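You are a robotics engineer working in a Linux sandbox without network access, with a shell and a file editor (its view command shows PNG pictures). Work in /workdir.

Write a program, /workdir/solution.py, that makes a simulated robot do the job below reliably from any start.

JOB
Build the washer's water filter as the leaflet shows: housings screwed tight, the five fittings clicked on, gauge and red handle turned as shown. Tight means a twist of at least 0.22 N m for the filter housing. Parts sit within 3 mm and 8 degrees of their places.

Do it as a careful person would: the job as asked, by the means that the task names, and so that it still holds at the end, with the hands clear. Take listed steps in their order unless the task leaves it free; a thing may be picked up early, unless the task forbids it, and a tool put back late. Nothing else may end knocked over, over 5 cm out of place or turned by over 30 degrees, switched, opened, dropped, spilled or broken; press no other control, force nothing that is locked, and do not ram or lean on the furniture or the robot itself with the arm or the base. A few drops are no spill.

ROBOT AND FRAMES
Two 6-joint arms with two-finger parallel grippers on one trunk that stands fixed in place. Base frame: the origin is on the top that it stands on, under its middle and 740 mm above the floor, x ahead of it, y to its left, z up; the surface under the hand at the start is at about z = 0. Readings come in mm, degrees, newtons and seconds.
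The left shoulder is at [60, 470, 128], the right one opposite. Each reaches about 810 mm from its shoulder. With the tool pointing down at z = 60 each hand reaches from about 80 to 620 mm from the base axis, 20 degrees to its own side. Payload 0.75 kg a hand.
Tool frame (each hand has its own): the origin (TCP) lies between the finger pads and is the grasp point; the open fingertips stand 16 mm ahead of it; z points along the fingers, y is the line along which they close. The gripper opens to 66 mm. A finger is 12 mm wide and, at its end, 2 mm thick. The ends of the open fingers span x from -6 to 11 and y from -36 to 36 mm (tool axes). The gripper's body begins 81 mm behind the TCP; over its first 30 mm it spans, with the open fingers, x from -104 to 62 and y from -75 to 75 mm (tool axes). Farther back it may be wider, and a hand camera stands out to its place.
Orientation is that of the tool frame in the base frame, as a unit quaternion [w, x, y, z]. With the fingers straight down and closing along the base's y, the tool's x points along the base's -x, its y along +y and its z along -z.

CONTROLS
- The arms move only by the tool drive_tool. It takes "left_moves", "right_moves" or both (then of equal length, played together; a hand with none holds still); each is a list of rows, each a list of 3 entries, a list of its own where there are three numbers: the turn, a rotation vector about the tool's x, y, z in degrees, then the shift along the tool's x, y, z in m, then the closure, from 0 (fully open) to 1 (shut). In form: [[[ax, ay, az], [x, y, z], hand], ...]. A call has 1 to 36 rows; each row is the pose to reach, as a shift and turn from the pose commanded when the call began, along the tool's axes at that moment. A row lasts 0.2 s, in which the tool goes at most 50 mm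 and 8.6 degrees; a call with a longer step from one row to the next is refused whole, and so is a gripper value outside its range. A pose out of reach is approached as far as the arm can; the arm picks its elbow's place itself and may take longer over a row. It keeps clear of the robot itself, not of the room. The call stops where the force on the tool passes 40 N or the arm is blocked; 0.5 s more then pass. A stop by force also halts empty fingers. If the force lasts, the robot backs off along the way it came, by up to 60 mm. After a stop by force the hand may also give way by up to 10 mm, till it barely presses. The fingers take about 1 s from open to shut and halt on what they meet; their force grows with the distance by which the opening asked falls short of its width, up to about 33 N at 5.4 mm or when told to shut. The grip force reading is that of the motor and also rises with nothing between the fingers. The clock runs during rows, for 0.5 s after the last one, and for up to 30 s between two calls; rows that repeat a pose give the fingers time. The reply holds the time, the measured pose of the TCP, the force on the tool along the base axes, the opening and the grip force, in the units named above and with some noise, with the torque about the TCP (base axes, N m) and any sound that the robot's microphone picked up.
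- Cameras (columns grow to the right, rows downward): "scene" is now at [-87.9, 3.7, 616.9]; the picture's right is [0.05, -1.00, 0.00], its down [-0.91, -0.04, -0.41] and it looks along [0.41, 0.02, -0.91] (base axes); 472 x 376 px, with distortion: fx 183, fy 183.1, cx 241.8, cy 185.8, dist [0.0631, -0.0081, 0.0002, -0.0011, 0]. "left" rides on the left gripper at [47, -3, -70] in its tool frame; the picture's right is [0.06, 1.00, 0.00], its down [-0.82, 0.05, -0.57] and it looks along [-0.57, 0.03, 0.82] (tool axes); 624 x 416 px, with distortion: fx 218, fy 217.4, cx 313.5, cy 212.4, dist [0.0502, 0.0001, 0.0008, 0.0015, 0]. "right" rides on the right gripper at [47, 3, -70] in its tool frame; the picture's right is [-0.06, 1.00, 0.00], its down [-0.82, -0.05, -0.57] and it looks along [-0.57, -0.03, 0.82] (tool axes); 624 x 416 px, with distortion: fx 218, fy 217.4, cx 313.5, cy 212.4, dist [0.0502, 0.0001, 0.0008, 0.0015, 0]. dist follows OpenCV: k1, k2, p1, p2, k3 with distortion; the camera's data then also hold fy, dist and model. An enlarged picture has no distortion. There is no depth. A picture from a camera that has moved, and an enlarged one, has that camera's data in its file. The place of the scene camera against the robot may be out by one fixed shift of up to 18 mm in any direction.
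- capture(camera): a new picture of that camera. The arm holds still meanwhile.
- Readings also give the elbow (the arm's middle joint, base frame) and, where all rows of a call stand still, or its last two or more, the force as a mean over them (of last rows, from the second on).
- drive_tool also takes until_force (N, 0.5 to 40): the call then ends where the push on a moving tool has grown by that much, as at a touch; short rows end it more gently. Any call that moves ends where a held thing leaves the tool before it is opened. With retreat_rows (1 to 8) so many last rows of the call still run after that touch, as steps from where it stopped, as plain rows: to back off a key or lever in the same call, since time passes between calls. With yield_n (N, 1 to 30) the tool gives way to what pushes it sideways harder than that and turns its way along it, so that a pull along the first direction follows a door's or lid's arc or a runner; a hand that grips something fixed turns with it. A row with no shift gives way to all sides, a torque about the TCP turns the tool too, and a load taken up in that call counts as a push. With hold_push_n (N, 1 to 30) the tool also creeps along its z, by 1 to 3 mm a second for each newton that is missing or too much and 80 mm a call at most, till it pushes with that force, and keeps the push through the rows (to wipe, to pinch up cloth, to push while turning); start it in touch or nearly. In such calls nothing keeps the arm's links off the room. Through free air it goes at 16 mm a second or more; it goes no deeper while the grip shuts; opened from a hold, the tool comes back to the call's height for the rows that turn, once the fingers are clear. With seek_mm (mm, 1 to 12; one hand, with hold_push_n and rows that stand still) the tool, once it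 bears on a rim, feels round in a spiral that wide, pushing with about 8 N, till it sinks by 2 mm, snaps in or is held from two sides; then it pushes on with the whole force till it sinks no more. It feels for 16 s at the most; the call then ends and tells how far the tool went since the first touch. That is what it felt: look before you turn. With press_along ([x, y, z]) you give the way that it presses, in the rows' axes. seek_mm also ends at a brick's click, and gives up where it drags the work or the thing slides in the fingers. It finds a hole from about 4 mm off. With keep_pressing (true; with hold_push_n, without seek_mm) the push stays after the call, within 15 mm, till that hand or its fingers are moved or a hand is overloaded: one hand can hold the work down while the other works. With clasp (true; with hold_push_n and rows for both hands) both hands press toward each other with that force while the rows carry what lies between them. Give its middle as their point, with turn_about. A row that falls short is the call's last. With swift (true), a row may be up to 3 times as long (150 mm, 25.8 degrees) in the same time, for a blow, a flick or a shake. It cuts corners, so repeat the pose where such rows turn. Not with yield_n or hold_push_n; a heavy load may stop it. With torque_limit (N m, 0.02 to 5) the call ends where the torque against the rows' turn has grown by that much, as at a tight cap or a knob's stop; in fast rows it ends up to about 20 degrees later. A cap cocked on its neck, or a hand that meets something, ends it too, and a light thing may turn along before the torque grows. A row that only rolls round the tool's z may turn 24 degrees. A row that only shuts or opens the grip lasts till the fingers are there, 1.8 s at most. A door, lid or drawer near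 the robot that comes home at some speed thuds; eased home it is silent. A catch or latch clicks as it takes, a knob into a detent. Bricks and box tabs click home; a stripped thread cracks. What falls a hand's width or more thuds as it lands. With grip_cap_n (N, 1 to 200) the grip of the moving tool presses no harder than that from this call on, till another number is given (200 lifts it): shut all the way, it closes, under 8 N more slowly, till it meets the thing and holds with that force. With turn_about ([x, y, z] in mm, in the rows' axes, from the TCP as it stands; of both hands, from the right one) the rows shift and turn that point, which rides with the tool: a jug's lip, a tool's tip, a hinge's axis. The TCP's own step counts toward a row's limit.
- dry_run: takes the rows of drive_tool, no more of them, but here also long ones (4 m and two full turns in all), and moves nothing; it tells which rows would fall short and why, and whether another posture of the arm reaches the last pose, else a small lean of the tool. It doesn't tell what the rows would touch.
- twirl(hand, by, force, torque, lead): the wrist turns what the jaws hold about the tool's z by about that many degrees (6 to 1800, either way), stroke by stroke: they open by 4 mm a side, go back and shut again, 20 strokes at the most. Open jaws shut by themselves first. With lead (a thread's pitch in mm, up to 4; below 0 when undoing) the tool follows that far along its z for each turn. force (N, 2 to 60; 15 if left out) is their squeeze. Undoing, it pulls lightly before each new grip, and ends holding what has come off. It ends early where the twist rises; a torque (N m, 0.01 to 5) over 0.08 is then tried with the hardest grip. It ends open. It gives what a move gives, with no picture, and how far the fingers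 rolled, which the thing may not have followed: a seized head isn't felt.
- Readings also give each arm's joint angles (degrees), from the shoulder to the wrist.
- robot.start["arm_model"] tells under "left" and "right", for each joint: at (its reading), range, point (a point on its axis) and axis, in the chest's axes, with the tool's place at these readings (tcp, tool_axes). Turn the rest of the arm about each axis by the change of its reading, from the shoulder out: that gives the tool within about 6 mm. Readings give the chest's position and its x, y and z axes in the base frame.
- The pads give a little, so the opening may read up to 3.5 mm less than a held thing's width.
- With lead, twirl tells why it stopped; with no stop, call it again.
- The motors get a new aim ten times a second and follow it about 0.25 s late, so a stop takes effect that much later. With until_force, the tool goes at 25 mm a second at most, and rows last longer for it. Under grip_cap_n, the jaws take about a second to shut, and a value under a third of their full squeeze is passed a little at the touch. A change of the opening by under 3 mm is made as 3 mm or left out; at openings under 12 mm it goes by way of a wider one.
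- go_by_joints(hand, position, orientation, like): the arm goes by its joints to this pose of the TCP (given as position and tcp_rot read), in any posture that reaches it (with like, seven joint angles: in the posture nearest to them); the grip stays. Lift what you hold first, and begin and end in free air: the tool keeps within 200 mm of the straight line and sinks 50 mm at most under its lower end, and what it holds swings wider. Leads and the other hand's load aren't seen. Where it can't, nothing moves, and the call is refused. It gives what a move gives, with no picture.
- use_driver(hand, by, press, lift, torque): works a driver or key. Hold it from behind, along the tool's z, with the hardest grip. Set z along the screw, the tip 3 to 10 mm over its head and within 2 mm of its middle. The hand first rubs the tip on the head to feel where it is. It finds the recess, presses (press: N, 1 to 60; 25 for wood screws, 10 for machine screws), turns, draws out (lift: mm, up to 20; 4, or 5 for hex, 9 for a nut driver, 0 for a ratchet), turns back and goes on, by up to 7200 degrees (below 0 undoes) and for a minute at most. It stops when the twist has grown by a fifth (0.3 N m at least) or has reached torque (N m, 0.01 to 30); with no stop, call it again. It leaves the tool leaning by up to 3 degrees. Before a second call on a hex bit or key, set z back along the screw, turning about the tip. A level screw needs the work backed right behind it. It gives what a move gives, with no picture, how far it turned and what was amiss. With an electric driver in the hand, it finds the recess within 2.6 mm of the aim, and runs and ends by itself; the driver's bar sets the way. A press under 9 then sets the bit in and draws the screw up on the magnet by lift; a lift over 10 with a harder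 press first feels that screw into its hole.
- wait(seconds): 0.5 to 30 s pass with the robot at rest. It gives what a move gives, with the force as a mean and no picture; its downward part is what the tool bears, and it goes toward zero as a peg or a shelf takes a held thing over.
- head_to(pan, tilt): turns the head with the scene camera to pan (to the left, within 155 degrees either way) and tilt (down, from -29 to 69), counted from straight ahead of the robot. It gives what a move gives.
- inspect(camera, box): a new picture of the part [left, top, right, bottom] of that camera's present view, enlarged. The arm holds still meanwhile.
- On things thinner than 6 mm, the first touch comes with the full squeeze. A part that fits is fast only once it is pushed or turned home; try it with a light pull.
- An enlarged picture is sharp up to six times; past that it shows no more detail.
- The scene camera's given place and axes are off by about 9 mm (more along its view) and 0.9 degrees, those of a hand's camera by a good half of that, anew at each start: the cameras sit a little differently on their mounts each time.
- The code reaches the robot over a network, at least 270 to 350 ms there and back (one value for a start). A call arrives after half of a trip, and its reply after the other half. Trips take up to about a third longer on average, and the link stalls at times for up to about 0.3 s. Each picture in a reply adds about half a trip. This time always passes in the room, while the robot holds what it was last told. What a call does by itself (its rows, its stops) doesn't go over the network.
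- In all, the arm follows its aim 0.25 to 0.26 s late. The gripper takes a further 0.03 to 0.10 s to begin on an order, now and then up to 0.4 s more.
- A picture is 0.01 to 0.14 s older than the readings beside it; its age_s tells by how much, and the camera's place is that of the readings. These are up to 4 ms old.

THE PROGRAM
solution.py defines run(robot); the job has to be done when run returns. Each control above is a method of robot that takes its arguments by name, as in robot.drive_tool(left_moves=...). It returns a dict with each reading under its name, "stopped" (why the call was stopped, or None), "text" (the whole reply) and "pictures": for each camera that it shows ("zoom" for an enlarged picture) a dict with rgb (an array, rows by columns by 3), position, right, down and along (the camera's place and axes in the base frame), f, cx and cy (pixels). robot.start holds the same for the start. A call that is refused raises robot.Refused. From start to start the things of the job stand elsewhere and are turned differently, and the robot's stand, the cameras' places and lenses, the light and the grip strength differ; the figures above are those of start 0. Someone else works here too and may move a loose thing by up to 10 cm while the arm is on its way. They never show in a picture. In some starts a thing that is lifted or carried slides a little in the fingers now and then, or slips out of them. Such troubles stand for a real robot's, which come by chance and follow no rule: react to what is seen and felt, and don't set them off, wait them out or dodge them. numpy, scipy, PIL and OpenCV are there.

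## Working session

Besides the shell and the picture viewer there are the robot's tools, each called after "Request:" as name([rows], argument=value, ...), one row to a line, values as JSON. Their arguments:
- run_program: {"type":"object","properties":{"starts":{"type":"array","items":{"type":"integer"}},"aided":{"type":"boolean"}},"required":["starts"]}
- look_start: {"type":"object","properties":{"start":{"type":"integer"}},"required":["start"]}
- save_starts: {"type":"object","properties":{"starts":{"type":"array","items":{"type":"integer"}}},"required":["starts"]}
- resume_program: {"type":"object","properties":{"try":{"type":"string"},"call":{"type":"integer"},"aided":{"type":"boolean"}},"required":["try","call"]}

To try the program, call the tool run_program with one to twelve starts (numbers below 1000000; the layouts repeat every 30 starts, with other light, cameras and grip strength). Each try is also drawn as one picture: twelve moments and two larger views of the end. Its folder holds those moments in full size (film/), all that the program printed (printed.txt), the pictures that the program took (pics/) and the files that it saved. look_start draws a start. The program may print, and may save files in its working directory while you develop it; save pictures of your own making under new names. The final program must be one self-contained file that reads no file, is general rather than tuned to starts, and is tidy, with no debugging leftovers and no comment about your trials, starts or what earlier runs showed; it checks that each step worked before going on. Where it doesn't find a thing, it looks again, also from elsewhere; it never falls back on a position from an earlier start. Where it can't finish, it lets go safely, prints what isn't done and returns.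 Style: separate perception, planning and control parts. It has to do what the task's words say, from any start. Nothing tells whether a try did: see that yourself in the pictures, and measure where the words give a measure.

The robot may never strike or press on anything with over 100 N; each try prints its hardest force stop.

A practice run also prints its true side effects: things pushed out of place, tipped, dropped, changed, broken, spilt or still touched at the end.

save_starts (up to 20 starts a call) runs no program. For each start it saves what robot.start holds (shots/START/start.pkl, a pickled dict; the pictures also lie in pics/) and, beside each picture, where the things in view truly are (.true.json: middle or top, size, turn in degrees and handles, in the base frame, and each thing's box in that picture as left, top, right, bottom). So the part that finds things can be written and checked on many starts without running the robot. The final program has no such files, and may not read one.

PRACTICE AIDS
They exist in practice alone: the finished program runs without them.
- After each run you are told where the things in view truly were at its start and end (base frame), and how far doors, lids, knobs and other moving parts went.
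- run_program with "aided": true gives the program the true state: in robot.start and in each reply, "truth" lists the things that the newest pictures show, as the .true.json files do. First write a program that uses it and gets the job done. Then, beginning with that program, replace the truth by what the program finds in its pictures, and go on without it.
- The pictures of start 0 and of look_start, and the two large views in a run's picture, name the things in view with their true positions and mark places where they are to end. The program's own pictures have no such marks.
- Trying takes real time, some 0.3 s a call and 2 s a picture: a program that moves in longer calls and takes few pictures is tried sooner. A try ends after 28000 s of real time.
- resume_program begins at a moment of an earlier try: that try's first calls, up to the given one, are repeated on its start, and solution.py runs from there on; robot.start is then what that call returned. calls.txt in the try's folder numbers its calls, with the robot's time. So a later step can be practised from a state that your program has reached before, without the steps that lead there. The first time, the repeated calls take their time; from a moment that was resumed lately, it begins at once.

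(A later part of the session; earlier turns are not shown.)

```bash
            M, room = self.world.manifold(), self.room(hand)
            room = Room(hand.arm, self.world.things(without=part) + self.world.fixtures())
            rolls = np.arange(-155, 156, 10)
            clear = [min(room.gaps(hand.arm.joints(tool_at(roll)), OPEN_WIDTH)) > 3 for roll in rolls]
            runs = [[roll for roll, _ in run] for ok, run in itertools.groupby(zip(rolls, clear), lambda pair: pair[1]) if ok]
            first, *_, last = max(runs + [[0, 0]], key=len)
            if last - first < 40:
                raise Trouble("there is no room to turn the housing")
            hand.opening = OPEN_WIDTH
            self.travel(hand, tool_at(first, 34))
            M = self.eyes.sight_manifold(hand.name, self.eyes.view(hand.name))
            if M is None:
                raise Trouble("the manifold is not where it was")
            hand.line(tool_at(first, 8))
            hand.settle(tool_at(first, 4), tool_at(first, -4))
            hand.advance(tool_at(first))
            if abs(hand.grip(0.0) - HOUSING.width) > 4:
                raise Trouble("the housing is not between the fingers")
            hand.way[5], roll, tight = sense, first, False
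            while roll < last and not tight:
                twist = hand.reading("wrist_torque")[2] - np.median(free or [0.07])
                step = min(last - roll, 2.0 if twist > 0.09 else 8.0 if turned > THREAD_TURN - 110 else 30.0)
                roll, turned = roll + step, turned + step
                hand.advance(tool_at(roll), 8.0)
                lag = roll - sense * hand.calibration.arms[hand.name].joints(hand.pose())[5]
                DEV.status(hand, f"    turned {turned} lag {lag:.1f} off {(hand.pose() - tool_at(roll))[:3, 3]}")  #D
                free += [hand.reading("wrist_torque")[2]] if turned < 600 else []
                tight = hand.reading("wrist_torque")[2] - np.median(free) > TIGHT_TWIST
            hand.relax()
            hand.grip(OPEN_WIDTH)
            hand.line(shifted(hand.pose(), UP * 34))
            self.calibration.loosen((1.0, 1.0, 0.4))
            if tight:
                offset = self.eyes.sight_seated(hand.name, part)
                return
        raise Trouble("the housing does not get tight")

    # ---------------------------------------------------------------- the job

    def recover(self):
        """Leave whatever was going on with the hands empty and clear."""
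        for hand in self.hands.values():
            hold = self.hold if self.hold and self.hold.hand is hand else None
            if hold and hand.reading("width") < min(hold.grasp.width / 2, 8):
                hold = self.hold = None
            if not hold and hand.opening < hand.reading("width") + 3 < OPEN_WIDTH:
                hand.opening = min(OPEN_WIDTH, hand.reading("width") + 16)
                hand.rows([np.zeros(6)])
            if not hand.in_step or hand.pose()[2, 3] < 200:
                hand.back_off(50)
            if hold:
                self.put_down((UPRIGHT, LYING), None, hand.arm.shoulder)

    def install(self, kind, at):
        for _ in range(12):
            if not any(part.pose is not None for part in self.world.loose(kind)):
                self.hunt(kind)
            move = plan_move(self.world, kind, at)
            DEV.note(f" move {move.part.kind.name} {move.hand} lean {move.grasp.lean} cost {move.cost:.1f} -> {move.posture}")  #D
            if not self.take(move):
                continue
            if move.posture is None:
                self.mount(at)
                return self.finish(self.hands[move.hand], move.part)
            self.put_down([move.posture], at if move.aside is None else None, move.aside)
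        raise Trouble(f"the {kind.name} does not get to its seat")

    def build(self):
        self.prepare()
        undone = []
        for kind, at in STEPS:
            for attempt in range(3):
                DEV.note(f"== {kind.name} {at} attempt {attempt}")  #D
                try:
                    self.install(kind, at)
                    break
                except Trouble as trouble:
                    print(f"{kind.name}: {trouble}")
                    DEV.note("TROUBLE", trouble)  #D
                    self.recover()
                    if any(part.seat is not None and part.kind is kind and tuple(part.seat[:2, 3]) == at for part in self.world.parts):
                        break
                    self.resurvey()
            else:
                undone.append(kind.name)
        self.park(*self.hands.values())
        print("Not done: " + ", ".join(undone) if undone else "The water filter is built.")


def run(robot):
    Builder(robot).build()
E
python3 - <<'E'
s=open('/workdir/src/c_models.py').read()
s=s.replace("OPEN_WIDTH, FINGERTIP = 66.0, 16.0\n","THREAD_TOP, THREAD_TURN = 50.5, 1080.0\nOPEN_WIDTH, FINGERTIP = 66.0, 16.0\n")
open('/workdir/src/c_models.py','w').write(s)
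E
cat > x/top.py <<'E'
"""Builds the washer's water filter: five fittings, three collars, three cartridges and three housings."""

import functools
import itertools
import math
from dataclasses import dataclass, replace

import cv2
import numpy as np
from scipy.spatial import ConvexHull
from scipy.spatial.distance import cdist
from scipy.spatial.transform import Rotation

PIXEL_ORIGIN = 0.5
E
cat > x/devlog.py <<'E'
import pickle, time, traceback
np.set_printoptions(suppress=True, precision=2, linewidth=220)
class Dev:
    def __init__(s): s.out=None;s.calls=[];s.truth=[];s.b=None;s.n=0;s.snaps={}
    def attach(s,b): s.b=b;s.out=open('log.txt','w');s.truth=list(b.link.robot.start.get('truth') or []);s.all={};s.mani=None;s.keep(s.truth)
    def keep(s,truth):
        for t in truth:
            if t['name']=='filter manifold': s.mani=t
    def note(s,*a):
        if s.out: print('%4d'%s.n,*a,file=s.out,flush=True)
        if s.b and isinstance(a[0],str) and a[0].startswith(('==',' move')): s.snap()
    def snap(s):
        b=s.b;C=b.calibration
        s.snaps[s.n]=dict(state=C.state.copy(),cov=C.covariance.copy(),parts=[(p.pose,p.seat) for p in b.world.parts],leaflet=b.world.leaflet,hands={h:(H.command.copy(),H.opening) for h,H in b.hands.items()},readings={k:v for k,v in b.link.readings.items() if k not in('pictures','truth')},balance=b.eyes.balance,nominal=C.nominal)
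        s.save()
    def save(s): pickle.dump((s.calls,s.snaps),open('log.pkl','wb'))
    def record(s,c,k,r):
        s.n+=1
        if r.get('truth') and r.get('pictures'): s.truth=r['truth'];s.keep(s.truth)
        s.calls.append((c,{a:b for a,b in k.items() if 'moves' not in a},{a:b for a,b in r.items() if a not in('pictures','text')},s.b.calibration.state.copy() if s.b and r.get('pictures') else None))
        if r.get('stopped') or r.get('heard'): s.note('   !!',c,r.get('stopped'),r.get('heard'))
        if 'fell short' in r['text'] or 'falls short' in r['text']: s.note('   !! SHORT',r['text'][-300:])
    def named(s,kind): return [t for t in s.truth if kind.name.split()[0] in t['name'] and kind.name.split()[-1] in t['name']]
    def error(s,kind,T):
        m=middle_of(kind,T);c=s.named(kind)
        if not c: return ''
        t=min(c,key=lambda t:np.linalg.norm(m-t['centre']));return 'err %s tilt %s/%d'%((m-t['centre']).round(1),t['tilt'],angle_between(T[:3,2],UP))
    def found(s,part,f): s.note('    found',part.kind.name,posture_of(part.pose),middle_of(part.kind,part.pose).round(),round(f.area),round(float(f.share),2),round(f.score,2),s.error(part.kind,part.pose))
    def seated(s,part):
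        c=s.named(part.kind)
        if not c or not s.mani: return ''
        M=inverse(pose((*s.mani['centre'][:2],0),rot_z(s.mani['yaw'])));t=min(c,key=lambda t:np.linalg.norm(apply(M,t['centre'])[:2]-part.seat[:2,3]))
        return 'TRUE xy %s z %s yaw %d tilt %d mani %s %s'%((apply(M,t['centre'])[:2]-part.seat[:2,3]).round(1),t['foot_top_z'],wrap(t['yaw']-s.mani['yaw']),t['tilt'],s.mani['centre'][:2],s.mani['yaw'])
    def status(s,H,tag): s.note(tag,'F',H.reading('wrist_force'),'Tz',H.reading('wrist_torque')[2],'w',H.reading('width'),H.reading('gripper_force'))
DEV=Dev()
E
cat > build.sh <<'E'
#!/bin/bash
# ./build.sh [final | extra-file]
cd /workdir
if [ "$1" = final ]; then (cat x/top.py; for f in src/[a-y]_*.py; do printf '\n\n'; grep -v '#D$' $f; done) > solution.py
else (cat x/top.py x/devlog.py; for f in src/[a-y]_*.py; do printf '\n\n'; cat $f; done; cat ${1:-x/devrun.py}) > solution.py; fi
python3 -m py_compile solution.py && wc -l solution.py
E
cat > x/devrun.py <<'E'


def run(robot):
    t0=time.time()
    try: Builder(robot).build()
    except Exception: DEV.note(traceback.format_exc());print(traceback.format_exc()[-700:])
    finally: DEV.note('real s',round(time.time()-t0));DEV.save()
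E
chmod +x build.sh; ./build.sh; sed -i 's/^for f in sorted(glob/exec(open("\/workdir\/x\/devlog.py").read())\nfor f in sorted(glob/' dev.py; python3 t5.py 0
```

```text
2060 solution.py
0 11 s inle:r-102/8 l48/9 l0/3  valv:r-90/6 r55/10 l0/3  blee:r0/4  pres:r0/3  outl:r48/9 r0/3  coll:l0/5  coll:l0/5  coll:l0/6  sedi:r20/6 l0/3  carb:l0/3  resi:r0/2  hous:l-65/13 l0/3  hous:l-65/10 r0/3  hous:l45/9 r0/3 
```

```bash
cd /workdir; cat build.sh; wc -l src/*.py x/top.py x/devlog.py x/devrun.py
```

```text
#!/bin/bash
# ./build.sh [final | extra-file]
cd /workdir
if [ "$1" = final ]; then (cat x/top.py; for f in src/[a-y]_*.py; do printf '\n\n'; grep -v '#D$' $f; done) > solution.py
else (cat x/top.py x/devlog.py; for f in src/[a-y]_*.py; do printf '\n\n'; cat $f; done; cat ${1:-x/devrun.py}) > solution.py; fi
python3 -m py_compile solution.py && wc -l solution.py
    82 src/a_geometry.py
   110 src/b_solids.py
   127 src/c_models.py
   193 src/d_edges.py
   163 src/e_kinematics.py
   189 src/f_finder.py
   134 src/g_world.py
   221 src/h_planner.py
   171 src/k_drive.py
   186 src/m_eyes.py
   406 src/p_job.py
    14 x/top.py
    35 x/devlog.py
     7 x/devrun.py
  2038 total
```

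```bash
cd /workdir; cat src/a_geometry.py src/b_solids.py src/c_models.py
```

```text
# ======================================================================================
# Geometry (millimetres and degrees throughout; a pose is a 4 x 4 matrix)
# ======================================================================================

UP = np.array([0.0, 0.0, 1.0])
TOOL_DOWN = np.diag([-1.0, 1.0, -1.0])


def unit(v):
    v = np.asarray(v, float)
    return v / np.maximum(np.linalg.norm(v, axis=-1, keepdims=True), 1e-12)


def wrap(angle, period=360.0):
    return (angle + period / 2) % period - period / 2


def rotation(vector):
    return cv2.Rodrigues(np.radians(np.asarray(vector, float)))[0]


def rotation_vector(R):
    return Rotation.from_matrix(R).as_rotvec(degrees=True)


def rot_y(angle):
    c, s = math.cos(math.radians(angle)), math.sin(math.radians(angle))
    return np.array([[c, 0, s], [0, 1, 0], [-s, 0, c]])


def rot_z(angle):
    c, s = math.cos(math.radians(angle)), math.sin(math.radians(angle))
    return np.array([[c, -s, 0], [s, c, 0], [0, 0, 1]])


def pose(position=(0, 0, 0), R=None):
    T = np.eye(4)
    T[:3, 3] = position
    if R is not None:
        T[:3, :3] = R
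    return T


def inverse(T):
    return pose(-T[:3, :3].T @ T[:3, 3], T[:3, :3].T)


def apply(T, points):
    return np.asarray(points, float) @ T[:3, :3].T + T[:3, 3]


def shifted(T, offset):
    return pose(T[:3, 3] + offset, T[:3, :3])


def nudged(T, step):
    """The pose moved by [shift, rotation vector], both along its own axes."""
    return T @ pose(step[:3], rotation(step[3:]))


def difference(T, reference):
    """The step that nudges the reference pose onto T."""
    D = inverse(reference) @ T
    return np.concatenate([D[:3, 3], rotation_vector(D[:3, :3])])


def heading(v):
    return math.degrees(math.atan2(v[1], v[0]))


def angle_between(a, b):
    return math.degrees(math.acos(float(np.clip(np.dot(unit(a), unit(b)), -1, 1))))


def turn_onto(a, b):
    """The shortest rotation that takes direction a onto direction b."""
    return rotation(unit(np.cross(a, b)) * angle_between(a, b))


def tool_axes(yaw, tilt=0.0):
    """Fingers down, the camera looking along yaw; a positive tilt swings the fingertips that way."""
    return rot_z(yaw) @ rot_y(-tilt) @ TOOL_DOWN
# ======================================================================================
# Solids: the pieces from which the models of the parts and of the fingers are made
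# ======================================================================================


class Tube:
    """A cylinder along z, hollow if it has a bore. Colours: its side, its ends and its bore."""

    def __init__(self, radius, z0, z1, side, end=None, bore=0.0, inner=None, at=(0.0, 0.0), weight=1.0):
        self.radius, self.bore, self.z0, self.z1, self.weight = radius, bore, z0, z1, weight
        self.at = np.array([at[0], at[1], 0.0])
        self.colours = np.array([side, end or side, inner or side], float)
        self.corners = self.at + list(itertools.product((-radius, radius), (-radius, radius), (z0, z1)))
        self.middle, self.extent = self.corners.mean(0), math.hypot(radius, (z1 - z0) / 2)

    def hit(self, eye, rays):
        """Distance along each unit ray to the surface (inf for a miss), and the colour there."""
        o = eye - self.at
        a = np.maximum(rays[:, 0] ** 2 + rays[:, 1] ** 2, 1e-12)
        b = rays[:, 0] * o[0] + rays[:, 1] * o[1]
        c = o[0] ** 2 + o[1] ** 2
        t = np.full((3, len(rays)), np.inf)
        for row, radius, sign in ((0, self.radius, -1), (2, self.bore, 1)):
            if radius:
                root = b * b - a * (c - radius ** 2)
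                s = (-b + sign * np.sqrt(np.maximum(root, 0))) / a
                z = o[2] + s * rays[:, 2]
                t[row] = np.where((root > 0) & (s > 0) & (z >= self.z0) & (z <= self.z1), s, np.inf)
        if not self.z0 <= o[2] <= self.z1:
            s = (np.clip(o[2], self.z0, self.z1) - o[2]) / (rays[:, 2] + 1e-12)
            r2 = a * s * s + 2 * b * s + c
            t[1] = np.where((s > 0) & (r2 <= self.radius ** 2) & (r2 >= self.bore ** 2), s, np.inf)
        return t.min(0), self.colours[t.argmin(0)]

    def outline(self, eye, spacing):
        """Points and tangents on the rims and on the two lines where the side turns away from the eye."""
        points, tangents = [], []
        for radius in filter(None, (self.radius, self.bore)):
            a = np.linspace(0, 2 * np.pi, max(12, round(2 * np.pi * radius / spacing)), endpoint=False)
            for z in (self.z0, self.z1):
                points.append(np.stack([radius * np.cos(a), radius * np.sin(a), 0 * a + z], 1))
                tangents.append(np.stack([-np.sin(a), np.cos(a), 0 * a], 1))
        o = eye - self.at
        spread = math.acos(min(1.0, self.radius / max(math.hypot(o[0], o[1]), 1e-9)))
        z = np.linspace(self.z0, self.z1, max(1, round((self.z1 - self.z0) / spacing)) + 2)[1:-1]
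        for a in math.atan2(o[1], o[0]) + np.array([-spread, spread]):
            r = self.radius + 1e-3
            points.append(np.stack([0 * z + r * math.cos(a), 0 * z + r * math.sin(a), z], 1))
            tangents.append(np.tile(UP, (len(z), 1)))
        return np.concatenate(points) + self.at, np.concatenate(tangents)

    def distance(self, points):
        p = points - self.at
        radial = np.hypot(p[..., 0], p[..., 1]) - self.radius
        axial = np.abs(p[..., 2] - (self.z0 + self.z1) / 2) - (self.z1 - self.z0) / 2
        return np.hypot(np.maximum(radial, 0), np.maximum(axial, 0)) + np.minimum(np.maximum(radial, axial), 0)


class Prism:
    """A convex solid between two outlines that have equally many corners."""

    def __init__(self, first, second, side, end=None, weight=1.0):
        first, second = np.asarray(first, float), np.asarray(second, float)
        self.weight = weight
        self.edges = [(a, b) for ring in (first, second) for a, b in zip(ring, np.roll(ring, 1, 0))]
        self.edges += list(zip(first, second))
        self.corners = np.concatenate([first, second])
        self.middle = self.corners.mean(0)
        self.extent = np.linalg.norm(self.corners - self.middle, axis=1).max()
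        self.planes = np.unique(ConvexHull(self.corners).equations.round(9), axis=0)
        self.colours = np.where(np.abs(self.planes[:, 2:3]) > 0.9, end or side, side).astype(float)

    def hit(self, eye, rays):
        rate = rays @ self.planes[:, :3].T
        t = -(self.planes[:, :3] @ eye + self.planes[:, 3]) / np.where(rate == 0, 1e-12, rate)
        entries = np.where(rate < 0, t, -np.inf)
        enter, leave = entries.max(1), np.where(rate >= 0, t, np.inf).min(1)
        return np.where((enter < leave) & (enter > 0), enter, np.inf), self.colours[entries.argmax(1)]

    def outline(self, eye, spacing):
        points, tangents = [], []
        for a, b in self.edges:
            share = np.linspace(0, 1, max(1, round(np.linalg.norm(b - a) / spacing)) + 2)[1:-1]
            points.append(a + share[:, None] * (b - a))
            tangents.append(np.tile(unit(b - a), (len(share), 1)))
        return np.concatenate(points), np.concatenate(tangents)

    def distance(self, points):
        return (points @ self.planes[:, :3].T + self.planes[:, 3]).max(-1)


def box(xs, ys, zs, side=(0, 0, 0), end=None, weight=1.0):
    corners = [(xs[0], ys[0]), (xs[1], ys[0]), (xs[1], ys[1]), (xs[0], ys[1])]
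    return Prism(*[[(x, y, z) for x, y in corners] for z in zs], side, end, weight)


def cast(bodies, eye, rays):
    """Distance and colour of the nearest surface along each ray; a body is (solids, pose)."""
    depth, colour = np.full(len(rays), np.inf), np.tile(np.array(TABLE, float), (len(rays), 1))
    for solids, T in bodies:
        local_eye = apply(inverse(T), eye)
        for solid in solids:
            towards = solid.middle - local_eye
            tangent = towards @ towards - solid.extent ** 2
            near = np.flatnonzero(rays @ (T[:3, :3] @ towards) > (math.sqrt(tangent) if tangent > 0 else -np.inf))
            if len(near):
                t, c = solid.hit(local_eye, rays[near] @ T[:3, :3])
                nearer = t < depth[near]
                depth[near[nearer]], colour[near[nearer]] = t[nearer], c[nearer]
    return depth, colour
# ======================================================================================
# Models of the things (z runs from a part's mouth to its top) and of the robot
# ======================================================================================

TABLE, WHITE, GREY, DARK = (160, 148, 112), (185, 185, 165), (104, 104, 96), (42, 40, 34)
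BLUE, NAVY, CLEAR, GREEN = (41, 74, 126), (42, 66, 98), (88, 93, 82), (42, 84, 43)
ORANGE, RED, RUBBER = (178, 93, 30), (136, 36, 26), (97, 52, 36)
YELLOW, BRASS, BLACK = (113, 96, 43), (115, 82, 20), (34, 34, 30)

PLATE_TOP, DISC_TOP, PEG_TOP, CUP_TOP, PIN_TOP = 34.0, 38.5, 50.7, 55.7, 68.0
PEGS = [(x, -36.0) for x in (-138.0, -66.0, 0.0, 66.0, 138.0)]
CUPS = [(x, 28.0) for x in (-88.0, 0.0, 88.0)]
THREAD_TOP, THREAD_TURN = 50.5, 1080.0
OPEN_WIDTH, FINGERTIP = 66.0, 16.0


def shade(colour, share):
    return tuple(share * c for c in colour)


def manifold_solids():
    solids = [box((-164.6, 164.6), (-63.7, 63.7), (0.0, PLATE_TOP - 2), (122, 116, 92), WHITE, weight=0.3)]
    for at, floor in zip(CUPS, ((95, 85, 40), (30, 30, 27), (28, 55, 28))):
        solids += [Tube(22.0, PLATE_TOP - 2, CUP_TOP, shade(WHITE, 0.9), WHITE, 18.4, (75, 72, 58), at),
                   Tube(18.4, PLATE_TOP, PLATE_TOP + 1, floor, at=at, weight=0),
                   Tube(6.1, PLATE_TOP, PIN_TOP - 2, (97, 97, 87), (130, 130, 122), at=at)]
    for at, disc in zip(PEGS, (BLUE, RED, BLACK, (125, 125, 118), ORANGE)):
        solids += [Tube(10.95, PLATE_TOP, DISC_TOP, disc, shade(disc, 1.15), at=at),
                   Tube(5.9, DISC_TOP, PEG_TOP, BRASS, shade(BRASS, 1.25), at=at)]
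    return solids


def coupling_solids(colour):
    return [Tube(12.5, 0, 22.3, colour, shade(colour, 0.75), 6.2, shade(colour, 0.35)),
            Tube(7.75, 22.3, 41.8, GREY, GREY, 4.0, BLACK), Tube(8.8, 31.5, 33.8, BLACK)]


def cartridge_solids(colour):
    return [Tube(17.5, 0, 4, shade(WHITE, 0.5), WHITE, 6.6, BLACK), Tube(17.4, 4, 88, colour, BLACK),
            Tube(17.5, 88, 92, shade(WHITE, 0.75), WHITE, 6.6, BLACK)]


@dataclass(frozen=True, eq=False)
class Kind:
    """A sort of thing: how it looks, how it is gripped from above and how it goes home."""
    name: str
    solids: list
    key: tuple              # the colour by which it is looked for
    radius: float
    height: float
    grip: float = 0.0       # the TCP's height over the mouth
    width: float = 0.0      # between the fingers
    entry: float = 0.0      # the mouth's height where it first meets its seat
    home: float = 0.0       # the mouth's height when it is home
    press: float = 0.0      # the opening with which the fingertips press on its top


def coupling(name, colour):
    return Kind(name, coupling_solids(colour), colour, 12.5, 41.8, 21.0, 25.0, PEG_TOP, DISC_TOP, 8.0)


def cartridge(name, colour):
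    return Kind(name, cartridge_solids(colour), colour, 17.5, 92.0, 80.0, 35.0, PIN_TOP, PLATE_TOP + 1, 22.0)


MANIFOLD = Kind("manifold", manifold_solids(), WHITE, 165.0, PIN_TOP)
LEAFLET = Kind("leaflet", [Prism(*[[(x, -96, 3), (x, 96, 0), (x, 50, 264)] for x in (-210, 210)], shade(WHITE, 0.9))],
               WHITE, 210.0, 262.0)
INLET, OUTLET = coupling("inlet coupling", BLUE), coupling("outlet coupling", ORANGE)
HANDLE = Kind("valve handle", [Tube(12.0, 0, 19.4, RED, shade(RED, 0.8), 6.6, shade(RED, 0.35)),
                               box((-23.7, 23.7), (-4.2, 4.2), (17.6, 29.9), RED)],
              RED, 12.0, 29.9, 37.0, 9.0, PEG_TOP, DISC_TOP, 0.0)
CAP = Kind("bleed cap", [Tube(10.5, 0, 14, BLACK, shade(BLACK, 1.4), 6.2, shade(BLACK, 0.3)),
                         Tube(10.5, 14, 18.7, BLACK, shade(BLACK, 1.4))],
           DARK, 10.5, 18.7, 20.0, 21.0, PEG_TOP, DISC_TOP, 0.0)
GAUGE = Kind("pressure gauge", [Tube(12.3, 0, 19.2, shade(BRASS, 0.8), BRASS, 6.2, shade(BRASS, 0.3)),
                                Tube(20.5, 19.2, 34.2, (105, 98, 75), (125, 122, 105)), Tube(18.9, 33.2, 34.3, shade(WHITE, 1.08))],
             WHITE, 20.5, 34.3, 34.0, 41.0, PEG_TOP, DISC_TOP, 0.0)
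COLLAR = Kind("collar", [Tube(27.0, 0, 8.7, shade(RUBBER, 0.6), RUBBER, 22.9, shade(RUBBER, 0.55))],
              shade(RUBBER, 0.8), 27.0, 8.7, 20.0, 4.0, CUP_TOP, PLATE_TOP, 48.0)
SEDIMENT, CARBON, RESIN = map(cartridge, ("sediment cartridge", "carbon cartridge", "resin cartridge"), (YELLOW, BLACK, GREEN))
HOUSING = Kind("housing", [Tube(27.0, 0, 15.8, NAVY, NAVY, 23.7, shade(NAVY, 0.7)), Tube(26.0, 15.8, 70.1, CLEAR, bore=24.0),
                           Tube(27.0, 70.1, 89.3, NAVY), Tube(24.5, 89.3, 92.0, NAVY)],
               NAVY, 27.0, 92.0, 86.0, 54.0, PLATE_TOP + 93, PLATE_TOP + 9)
REVERSIBLE = (COLLAR, SEDIMENT, CARBON, RESIN)


def finger_solids(opening):
    solids = []
    for side in (1, -1):
        ends = []
        for (x0, x1), (inner, outer), z in (((-1.4, 8.65), (0.0, 1.6), FINGERTIP), ((-25.2, 22.2), (6.5, 31.8), -52.0)):
            y0, y1 = side * (opening / 2 + inner), side * (opening / 2 + outer)
            ends.append([(x0, y0, z), (x1, y0, z), (x1, y1, z), (x0, y1, z)])
        solids.append(Prism(*ends, DARK))
    return solids


def gripper_solids(opening):
    """The fingers, their carriages, the rail, the hand camera and the bracket behind it."""
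    inner, outer = opening / 2 + 6.5, opening / 2 + 32
    carriages = [box((-25, 22), ys, (-81, -52), DARK) for ys in ((inner, outer), (-outer, -inner))]
    rail = [box((x, x + 30), (-75, 75), (-111, -81), DARK) for x in (-30, 0)]
    return finger_solids(opening) + carriages + rail + [box((40, 62), (-13, 13), (-90, -66), DARK),
                                                        box((-118, -60), (-23, 23), (-157, -100), DARK)]


def rod(start, end, radius):
    """A dark round bar between two points, as a body."""
    way = np.subtract(end, start)
    return [Tube(radius, 0, np.linalg.norm(way), DARK)], pose(start, turn_onto(UP, way + [1e-3, 0, 0]))


def stand_bodies(shoulders):
    """The camera's pole and the feet of the arms."""
    foot = [Tube(50, 0, 50, GREY), box((-36, 36), (-36, 36), (50, 64), DARK), Tube(35, 64, 130, DARK)]
    bodies = [(foot, np.eye(4)), rod((0, 0, 125), (-160, 0, 580), 27)]
    for x, y, z in shoulders:
        bodies += [rod((x, y, 0), (x, y, 22), 112), rod((x, y, 0), (x, y, z + 30), 75),
                   ([box((-220, -60), (-65, 65), (0, 80), DARK)], pose((x, y, 0)))]
    return bodies


def arm_bodies(arm, q, opening):
    elbow, wrist, T = arm.chain(q)
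    return [rod(arm.shoulder, elbow, 65), rod(elbow, wrist, 55), rod(wrist, apply(T, (0, 0, -111)), 42),
            (gripper_solids(opening), T)]
```

```bash
cd /workdir; cat src/d_edges.py src/e_kinematics.py
```

```text
# ======================================================================================
# Perception: fitting the outline of a model to the edges in a picture
# ======================================================================================

OPPONENT = np.array([[0.33, 0.34, 0.33], [0.9, -0.9, 0.0], [0.45, 0.45, -0.9]], np.float32)


class View:
    """A picture with its lens. Points are given in the camera's frame: right, down, along."""

    def __init__(self, picture, balance=1.0):
        self.rgb = np.asarray(picture["rgb"], np.float32) * np.float32(balance)
        self.height, self.width = self.rgb.shape[:2]
        self.f = np.array([picture["f"], picture.get("fy", picture["f"])], float)
        self.centre = np.array([picture["cx"], picture["cy"]], float) - PIXEL_ORIGIN
        self.dist = np.array(picture.get("dist", np.zeros(5)), float)
        axes = np.array([picture["right"], picture["down"], picture["along"]]).T
        self.stated = pose(picture["position"], Rotation.from_matrix(axes).as_matrix())
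        self.colour = cv2.GaussianBlur(self.rgb, (0, 0), 0.7) @ OPPONENT.T

    def project(self, points):
        z = np.maximum(points[..., 2], 1e-3)
        x, y = np.clip(points[..., 0] / z, -2.2, 2.2), np.clip(points[..., 1] / z, -2.2, 2.2)
        k1, k2, p1, p2, _ = self.dist
        r2 = x * x + y * y
        gain = 1 + k1 * r2 + k2 * r2 * r2
        u = x * gain + 2 * p1 * x * y + p2 * (r2 + 2 * x * x)
        v = y * gain + 2 * p2 * x * y + p1 * (r2 + 2 * y * y)
        return np.stack([u, v], -1) * self.f + self.centre

    def rays(self, pixels):
        K = np.array([[self.f[0], 0, self.centre[0]], [0, self.f[1], self.centre[1]], [0, 0, 1]])
        flat = cv2.undistortPoints(np.asarray(pixels, float).reshape(-1, 1, 2), K, self.dist)[:, 0]
        return unit(np.column_stack([flat, np.ones(len(flat))]))

    def inside(self, pixels, margin=0):
        return np.all((pixels >= margin) & (pixels <= np.array([self.width, self.height]) - 1 - margin), -1)

    def sample(self, pixels, image=None):
        """Interpolated values at a table of pixels (rows x columns x 2)."""
        image = self.colour if image is None else image
        return cv2.remap(image, pixels.astype(np.float32), None, cv2.INTER_LINEAR, borderMode=cv2.BORDER_REPLICATE)


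def white_balance(view):
    """The gains that give the table, which fills most of the working area, its usual colour."""
    spots = np.stack(np.meshgrid(np.arange(50, 500, 8), np.arange(-550, 550, 8), 0), -1).reshape(-1, 3)
    seen = apply(inverse(view.stated), spots)
    pixels = view.project(seen)
    colours = view.sample(pixels[view.inside(pixels) & (seen[:, 2] > 0)][None], view.rgb)[0]
    bright = colours[colours[:, 0] > 0.5 * np.percentile(colours[:, 0], 80)]
    return np.array(TABLE) / np.median(bright, 0)


def overhead(views):
    """Views from one place, joined into that of a camera which looks straight down: a pixel is a millimetre."""
    eye = views[0].stated[:3, 3]
    picture = dict(rgb=np.zeros((900, 1340, 3)), f=eye[2], cx=670 - eye[1], cy=780 - eye[0], position=eye,
                   right=[0, -1, 0], down=[-1, 0, 0], along=[0, 0, -1])
    blank = View(picture)
    rays = blank.rays(np.stack(np.meshgrid(np.arange(blank.width), np.arange(blank.height)), -1)) @ blank.stated[:3, :3].T
    total, weights = 0.0, 1e-9
    for view in views:
        pixels = view.project(rays @ view.stated[:3, :3]).reshape(blank.height, blank.width, 2)
        inset = np.minimum(pixels, [view.width - 1, view.height - 1] - pixels).min(-1, keepdims=True)
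        weight = np.maximum(inset, 0) ** 2 * (view.f[0] / 500) ** 8
        total, weights = total + weight * view.sample(pixels, view.rgb), weights + weight
    return View(dict(picture, rgb=total / weights))


class Outline:
    """The edges of a body that should show in a view, with the step in colour expected across each."""

    def __init__(self, view, solids, T, others=(), density=3.0):
        eye = inverse(T)[:3, 3]
        spacing = max(0.6, density * np.linalg.norm(eye) / view.f[0])
        pieces = [solid.outline(eye, spacing / solid.weight) for solid in solids if solid.weight]
        points, tangents = (np.concatenate(column) for column in zip(*pieces))
        seen = apply(T, points)
        keep = (seen[:, 2] > 15) & view.inside(view.project(seen), 3)
        points, tangents, seen = points[keep], tangents[keep] @ T[:3, :3].T, seen[keep]
        rays, across = unit(seen), unit(np.cross(seen, tangents)) * (1.1 / view.f[0])
        fan = np.concatenate([rays, unit(rays + across), unit(rays - across)])
        depth, colour = cast([(solids, T)], np.zeros(3), fan)
        other_depth, other_colour = cast(others, np.zeros(3), fan)
        colour = np.where((other_depth < depth)[:, None], other_colour, colour).reshape(3, -1, 3)
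        reach = np.linalg.norm(seen, axis=1)
        step = (colour[1] - colour[2]) @ OPPONENT.T
        keep = (depth[:len(seen)] > reach - 0.4) & (other_depth.reshape(3, -1).min(0) > reach - 1.0)
        keep &= np.linalg.norm(step, axis=1) > 22
        pixels = view.project(seen)
        along = unit(view.project(seen + 0.05 * tangents) - pixels)
        normals = np.stack([-along[:, 1], along[:, 0]], 1)
        normals *= np.sign(np.sum(normals * (view.project(rays + across) - pixels), 1))[:, None]
        self.view, self.kept = view, keep
        self.points, self.pixels, self.normals, self.step = points[keep], pixels[keep], normals[keep], step[keep]

    def __len__(self):
        return len(self.points)

    def likeness(self, change):
        """How much measured changes of colour (edges x places x 3) resemble the expected steps, 0 to 1."""
        size = np.linalg.norm(self.step, axis=1)[:, None]
        along = np.einsum("ijk,ik->ij", change, self.step) / size
        cosine = along / (np.linalg.norm(change, axis=2) + 2.0)
        return np.clip(along / (0.3 * size), 0, 1) * np.clip((cosine - 0.45) / 0.35, 0, 1), along

    def search(self, reach):
        """Each edge's offset along its normal within reach pixels, and how well it matches."""
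        stride = 0.5 if reach < 8 else 1.0
        offsets = np.arange(-reach - 2, reach + 2.01, stride)
        places = self.pixels[:, None] + offsets[None, :, None] * self.normals[:, None]
        profile = self.view.sample(places)
        gap = round(1 / stride)
        likeness, along = self.likeness(profile[:, 2 * gap:] - profile[:, :-2 * gap])
        offsets, rows = offsets[gap + 1:-gap - 1], np.arange(len(self))
        before, here, after = along[:, :-2], along[:, 1:-1], along[:, 2:]
        likeness = likeness[:, 1:-1] * (here >= before) * (here > after)
        strength = np.sqrt(np.clip(here / np.linalg.norm(self.step, axis=1)[:, None], 0, 1))
        best = np.argmax(likeness * strength / (1 + (offsets / reach) ** 2), 1)
        a, b, c = before[rows, best], here[rows, best], after[rows, best]
        fraction = np.clip(0.5 * (a - c) / np.minimum(a - 2 * b + c, -1e-6), -0.5, 0.5)
        return offsets[best] + stride * fraction, likeness[rows, best]

    def best_shift(self, reach):
        """The shift of the whole outline, within reach pixels, that matches best, and its score."""
        stride = max(1.5, reach / 16)
        smooth = cv2.GaussianBlur(self.view.colour, (0, 0), 0.4 * stride)
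        line = np.arange(-round(reach / stride), round(reach / stride) + 1) * stride
        shifts = np.stack(np.meshgrid(line, line), -1).reshape(-1, 2)
        places = self.pixels[:, None] + shifts[None]
        gap = stride * self.normals[:, None]
        change = self.view.sample(places + gap, smooth) - self.view.sample(places - gap, smooth)
        score = self.likeness(change)[0].mean(0) * (1 - 0.15 * np.sum(shifts ** 2, 1) / reach ** 2)
        return shifts[score.argmax()], score.max()

    def jacobian(self, T):
        """Pixels along each normal for each unit of a nudge of the body."""
        moved = [self.view.project(apply(nudged(T, 0.01 * e), self.points)) for e in np.eye(6)]
        return np.einsum("kij,ij->ik", np.array(moved) - self.pixels, self.normals) / 0.01


@dataclass
class Fit:
    """A body's pose in the camera's frame, the share and number of its edges found, and the pose's weight."""
    pose: np.ndarray
    score: float = 0.0
    edges: int = 0
    information: np.ndarray = None


def fit_body(view, solids, guess, prior, others=(), reach=6.0):
    """Pull the body's outline onto the picture's edges; prior is the guess's covariance, along its own axes."""
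    T, firmness = guess, np.linalg.inv(prior)
    if reach > 8:
        outline = Outline(view, solids, T, others, density=5.0)
        if len(outline) < 8:
            return Fit(T)
        J = outline.jacobian(T)
        shift = outline.normals @ outline.best_shift(reach)[0]
        T = nudged(T, np.linalg.solve(J.T @ J / len(J) + firmness, J.T @ shift / len(J)))
    fit = Fit(T)
    first = float(np.clip(reach / 3, min(reach, 6), 14))
    for span in (first, (first + 2) / 2, 3.0, 2.0):
        outline = Outline(view, solids, T, others)
        if len(outline) < 8:
            return Fit(T)
        offset, likeness = outline.search(span)
        J, step = outline.jacobian(T), np.zeros(6)
        noise = (0.25 * span) ** 2 * max(1.0, len(J) / 40)
        for scale in span * np.array([1.0, 0.7, 0.5, 0.35, 0.3]):
            weight = likeness / (1 + ((offset - J @ step) / scale) ** 2) ** 2
            information = J.T @ (J * weight[:, None]) / noise
            pull = J.T @ (weight * offset) / noise - firmness @ difference(T, guess)
            step = np.linalg.solve(information + firmness, pull)
        T = nudged(T, step)
        found = likeness * (np.abs(offset - J @ step) < 1.2)
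        fit = Fit(T, float(found.mean()), int(found.sum()), information)
    return fit


def spread(shift, turn):
    """A covariance from standard deviations: a number or three for the shift, and the same for the turn."""
    return np.diag(np.concatenate([np.ones(3) * shift, np.ones(3) * turn]) ** 2)


def carried(covariance, T):
    """The covariance of a frame's pose, as that of a body which stands at T in that frame."""
    R, p = T[:3, :3], T[:3, 3]
    A = np.zeros((6, 6))
    A[:3, :3] = A[3:, 3:] = R.T
    A[:3, 3:] = R.T @ np.cross(p, np.eye(3)) * (np.pi / 180)
    return A @ covariance @ A.T
# ======================================================================================
# The arms' kinematics, and what the pictures tell about their errors
# ======================================================================================

HANDS = ("left", "right")
UPPER_ARM, FOREARM, HAND_LENGTH = np.array([60.0, 0.0, 300.0]), 300.0, 200.0


class Linkage:
    """An arm of six joints: waist, shoulder, elbow, forearm roll, wrist pitch and wrist roll."""

    def __init__(self, start, hand):
        model = start["arm_model"][hand]
        self.shoulder = np.array(model["point"][1]) + UP * start["chest position"][2]
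        self.sense = float(np.sign(model["axis"][0][2]))
        self.limits = np.array(model["range"], float)[[0, 1, 3, 4, 5, 6]]

    def chain(self, q):
        """Elbow, wrist and tool pose."""
        upper = rot_z(self.sense * q[0]) @ rot_y(q[1])
        fore = upper @ rot_y(q[2])
        R = fore @ rot_z(self.sense * q[3]) @ rot_y(q[4]) @ rot_z(self.sense * q[5])
        elbow = self.shoulder + upper @ UPPER_ARM
        wrist = elbow + FOREARM * fore[:, 2]
        return elbow, wrist, pose(wrist + HAND_LENGTH * R[:, 2], R)

    def tool(self, q):
        return self.chain(q)[2]

    def joints(self, T):
        """The elbow-up joint angles for a tool pose, or None beyond the arm's length."""
        wrist = T[:3, 3] - HAND_LENGTH * T[:3, 2] - self.shoulder
        upper, crook = np.linalg.norm(UPPER_ARM), heading(UPPER_ARM[[2, 0]])
        cosine = (wrist @ wrist - upper ** 2 - FOREARM ** 2) / (2 * upper * FOREARM)
        if abs(cosine) > 1:
            return None
        bend, waist = math.acos(cosine), heading(wrist)
        lean = heading((wrist[2], math.hypot(*wrist[:2])))
        shoulder = lean - heading((upper + FOREARM * cosine, FOREARM * math.sin(bend))) - crook
        elbow = math.degrees(bend) + crook
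        R = (rot_z(waist) @ rot_y(shoulder + elbow)).T @ T[:3, :3]
        roll, spin = heading(R[:2, 2]), heading((-R[2, 0], R[2, 1]))
        pitch = heading((R[2, 2], math.hypot(R[0, 2], R[1, 2])))
        return np.array([self.sense * waist, shoulder, elbow, self.sense * roll, pitch, self.sense * spin])

    def slack(self, q):
        """Degrees to the nearest joint limit, the stretched elbow or the straight wrist."""
        if q is None:
            return -90.0
        return min((q - self.limits[:, 0]).min(), (self.limits[:, 1] - q).min(), q[2] - 22, q[4] - 15, 110 - abs(q[3]))

    def jacobian(self, q):
        """Shift and turn of the tool along the base's axes for each degree of each joint."""
        T = self.tool(q)
        moved = [self.tool(q + 0.01 * e) for e in np.eye(6)]
        return np.array([[*(U - T)[:3, 3], *rotation_vector(U[:3, :3] @ T[:3, :3].T)] for U in moved]).T / 0.01


def gravity_load(q):
    """The weight's moment about each joint, in shares of a typical one."""
    upper, fore, roll, pitch = np.radians([q[1] + 11.3, q[1] + q[2], q[3], q[4]])
    hand = math.sin(fore) * math.cos(pitch) + math.cos(fore) * math.sin(pitch) * math.cos(roll)
    tip = math.cos(fore) * math.sin(pitch) + math.sin(fore) * math.cos(pitch) * math.cos(roll)
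    return np.array([0, math.sin(upper) + 0.6 * math.sin(fore) + 0.15 * hand, math.sin(fore) + 0.25 * hand,
                     -math.sin(fore) * math.sin(pitch) * math.sin(roll), tip, 0])


def tool_reading(reply, hand):
    w, x, y, z = reply[hand + "_tcp_rot"]
    return pose(reply[hand + "_position"], Rotation.from_quat([x, y, z, w]).as_matrix())


class Calibration:
    """Joint offsets, gravity flex and camera mounts of both arms, the head camera's error and the manifold's
    place, estimated together from all sightings of the manifold by an iterated Kalman filter."""

    ARM = {"left": slice(0, 18), "right": slice(18, 36)}
    HEAD, PLACE = slice(36, 42), slice(42, 45)
    WOBBLE = spread(0.4, 0.13)

    def __init__(self, start):
        self.arms = {hand: Linkage(start, hand) for hand in HANDS}
        self.nominal = {hand: inverse(tool_reading(start, hand)) @ View(start["pictures"][hand]).stated
                        for hand in HANDS}
        arm = [0.7, 0.7, 0.7, 2.5, 2.0, 3.0] + [0.01, 0.4, 0.6, 0.8, 0.6, 0.01] + [6, 6, 6, 0.5, 0.5, 0.5]
        self.prior = np.diag(np.array(2 * arm + [12, 12, 12, 0.8, 0.8, 0.8] + [300, 300, 90]) ** 2.0)
        self.origin = np.zeros(45)
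        self.state, self.covariance, self.sightings = self.origin.copy(), self.prior.copy(), []

    def flex(self, hand, q, state=None):
        """True joint angles less those read."""
        errors = (self.state if state is None else state)[self.ARM[hand]]
        return errors[:6] + errors[6:12] * (gravity_load(q) - [0, 1.1, 1.0, 0, 0, 0])

    def true_tool(self, hand, reading, state=None):
        q = self.arms[hand].joints(reading)
        return reading if q is None else self.arms[hand].tool(q + self.flex(hand, q, state))

    def read_joints(self, hand, T):
        """The joint readings at which the tool truly has this pose."""
        q = self.arms[hand].joints(T)
        return None if q is None else q - self.flex(hand, q - self.flex(hand, q))

    def mount(self, hand, state=None):
        """The hand camera's pose in the tool's frame."""
        return nudged(self.nominal[hand], (self.state if state is None else state)[self.ARM[hand]][12:])

    def camera(self, name, stated, state=None):
        state = self.state if state is None else state
        if name not in HANDS:
            shift, turn = state[self.HEAD].reshape(2, 3)
            return pose(stated[:3, 3] + shift, rotation(turn) @ stated[:3, :3])
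        return self.true_tool(name, stated @ inverse(self.nominal[name]), state) @ self.mount(name, state)

    def manifold(self, state=None):
        x, y, yaw = (self.state if state is None else state)[self.PLACE]
        return pose((x, y, 0), rot_z(yaw))

    def linearise(self, predict, state):
        T = predict(state)
        return T, np.array([difference(predict(state + 0.01 * e), T) for e in np.eye(len(state))]).T / 0.01

    def expect(self, predict):
        """A predicted pose with its covariance."""
        T, J = self.linearise(predict, self.state)
        return T, J @ self.covariance @ J.T

    def manifold_in(self, name, stated):
        return lambda state: inverse(self.camera(name, stated, state)) @ self.manifold(state)

    def tool_in(self, hand):
        return lambda state: inverse(self.mount(hand, state))

    def absorb(self, predict, fit, noise, about):
        """One Kalman step, linearised about the given state."""
        T, J = self.linearise(predict, about)
        noise = noise + np.linalg.inv(fit.information + 1e-6 * np.eye(6))
        surprise = difference(fit.pose, T) - J @ (self.state - about)
        gain = self.covariance @ J.T @ np.linalg.inv(J @ self.covariance @ J.T + noise)
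        keep = np.eye(len(about)) - gain @ J
        self.state = self.state + gain @ surprise
        self.covariance = keep @ self.covariance @ keep.T + gain @ noise @ gain.T

    def update(self, predict, fit, noise):
        self.sightings.append((predict, fit, noise))
        self.absorb(predict, fit, noise, self.state)

    def refit(self):
        """Go through all sightings again, now linearised about the best estimate."""
        about, self.state, self.covariance = self.state, self.origin.copy(), self.prior.copy()
        for sighting in self.sightings:
            self.absorb(*sighting, about)

    def place_manifold(self, T, doubt=(25, 25, 4)):
        """Start the manifold's place afresh."""
        self.state[self.PLACE] = [*T[:2, 3], heading(T[:2, 0])]
        self.covariance[self.PLACE, :] = self.covariance[:, self.PLACE] = 0
        self.loosen(doubt)

    def loosen(self, doubt):
        """Allow that the manifold has moved by about so much in x, y and heading."""
        self.covariance[self.PLACE, self.PLACE] += np.diag(np.square(doubt))
        self.origin, self.prior, self.sightings = self.state.copy(), self.covariance.copy(), []
```

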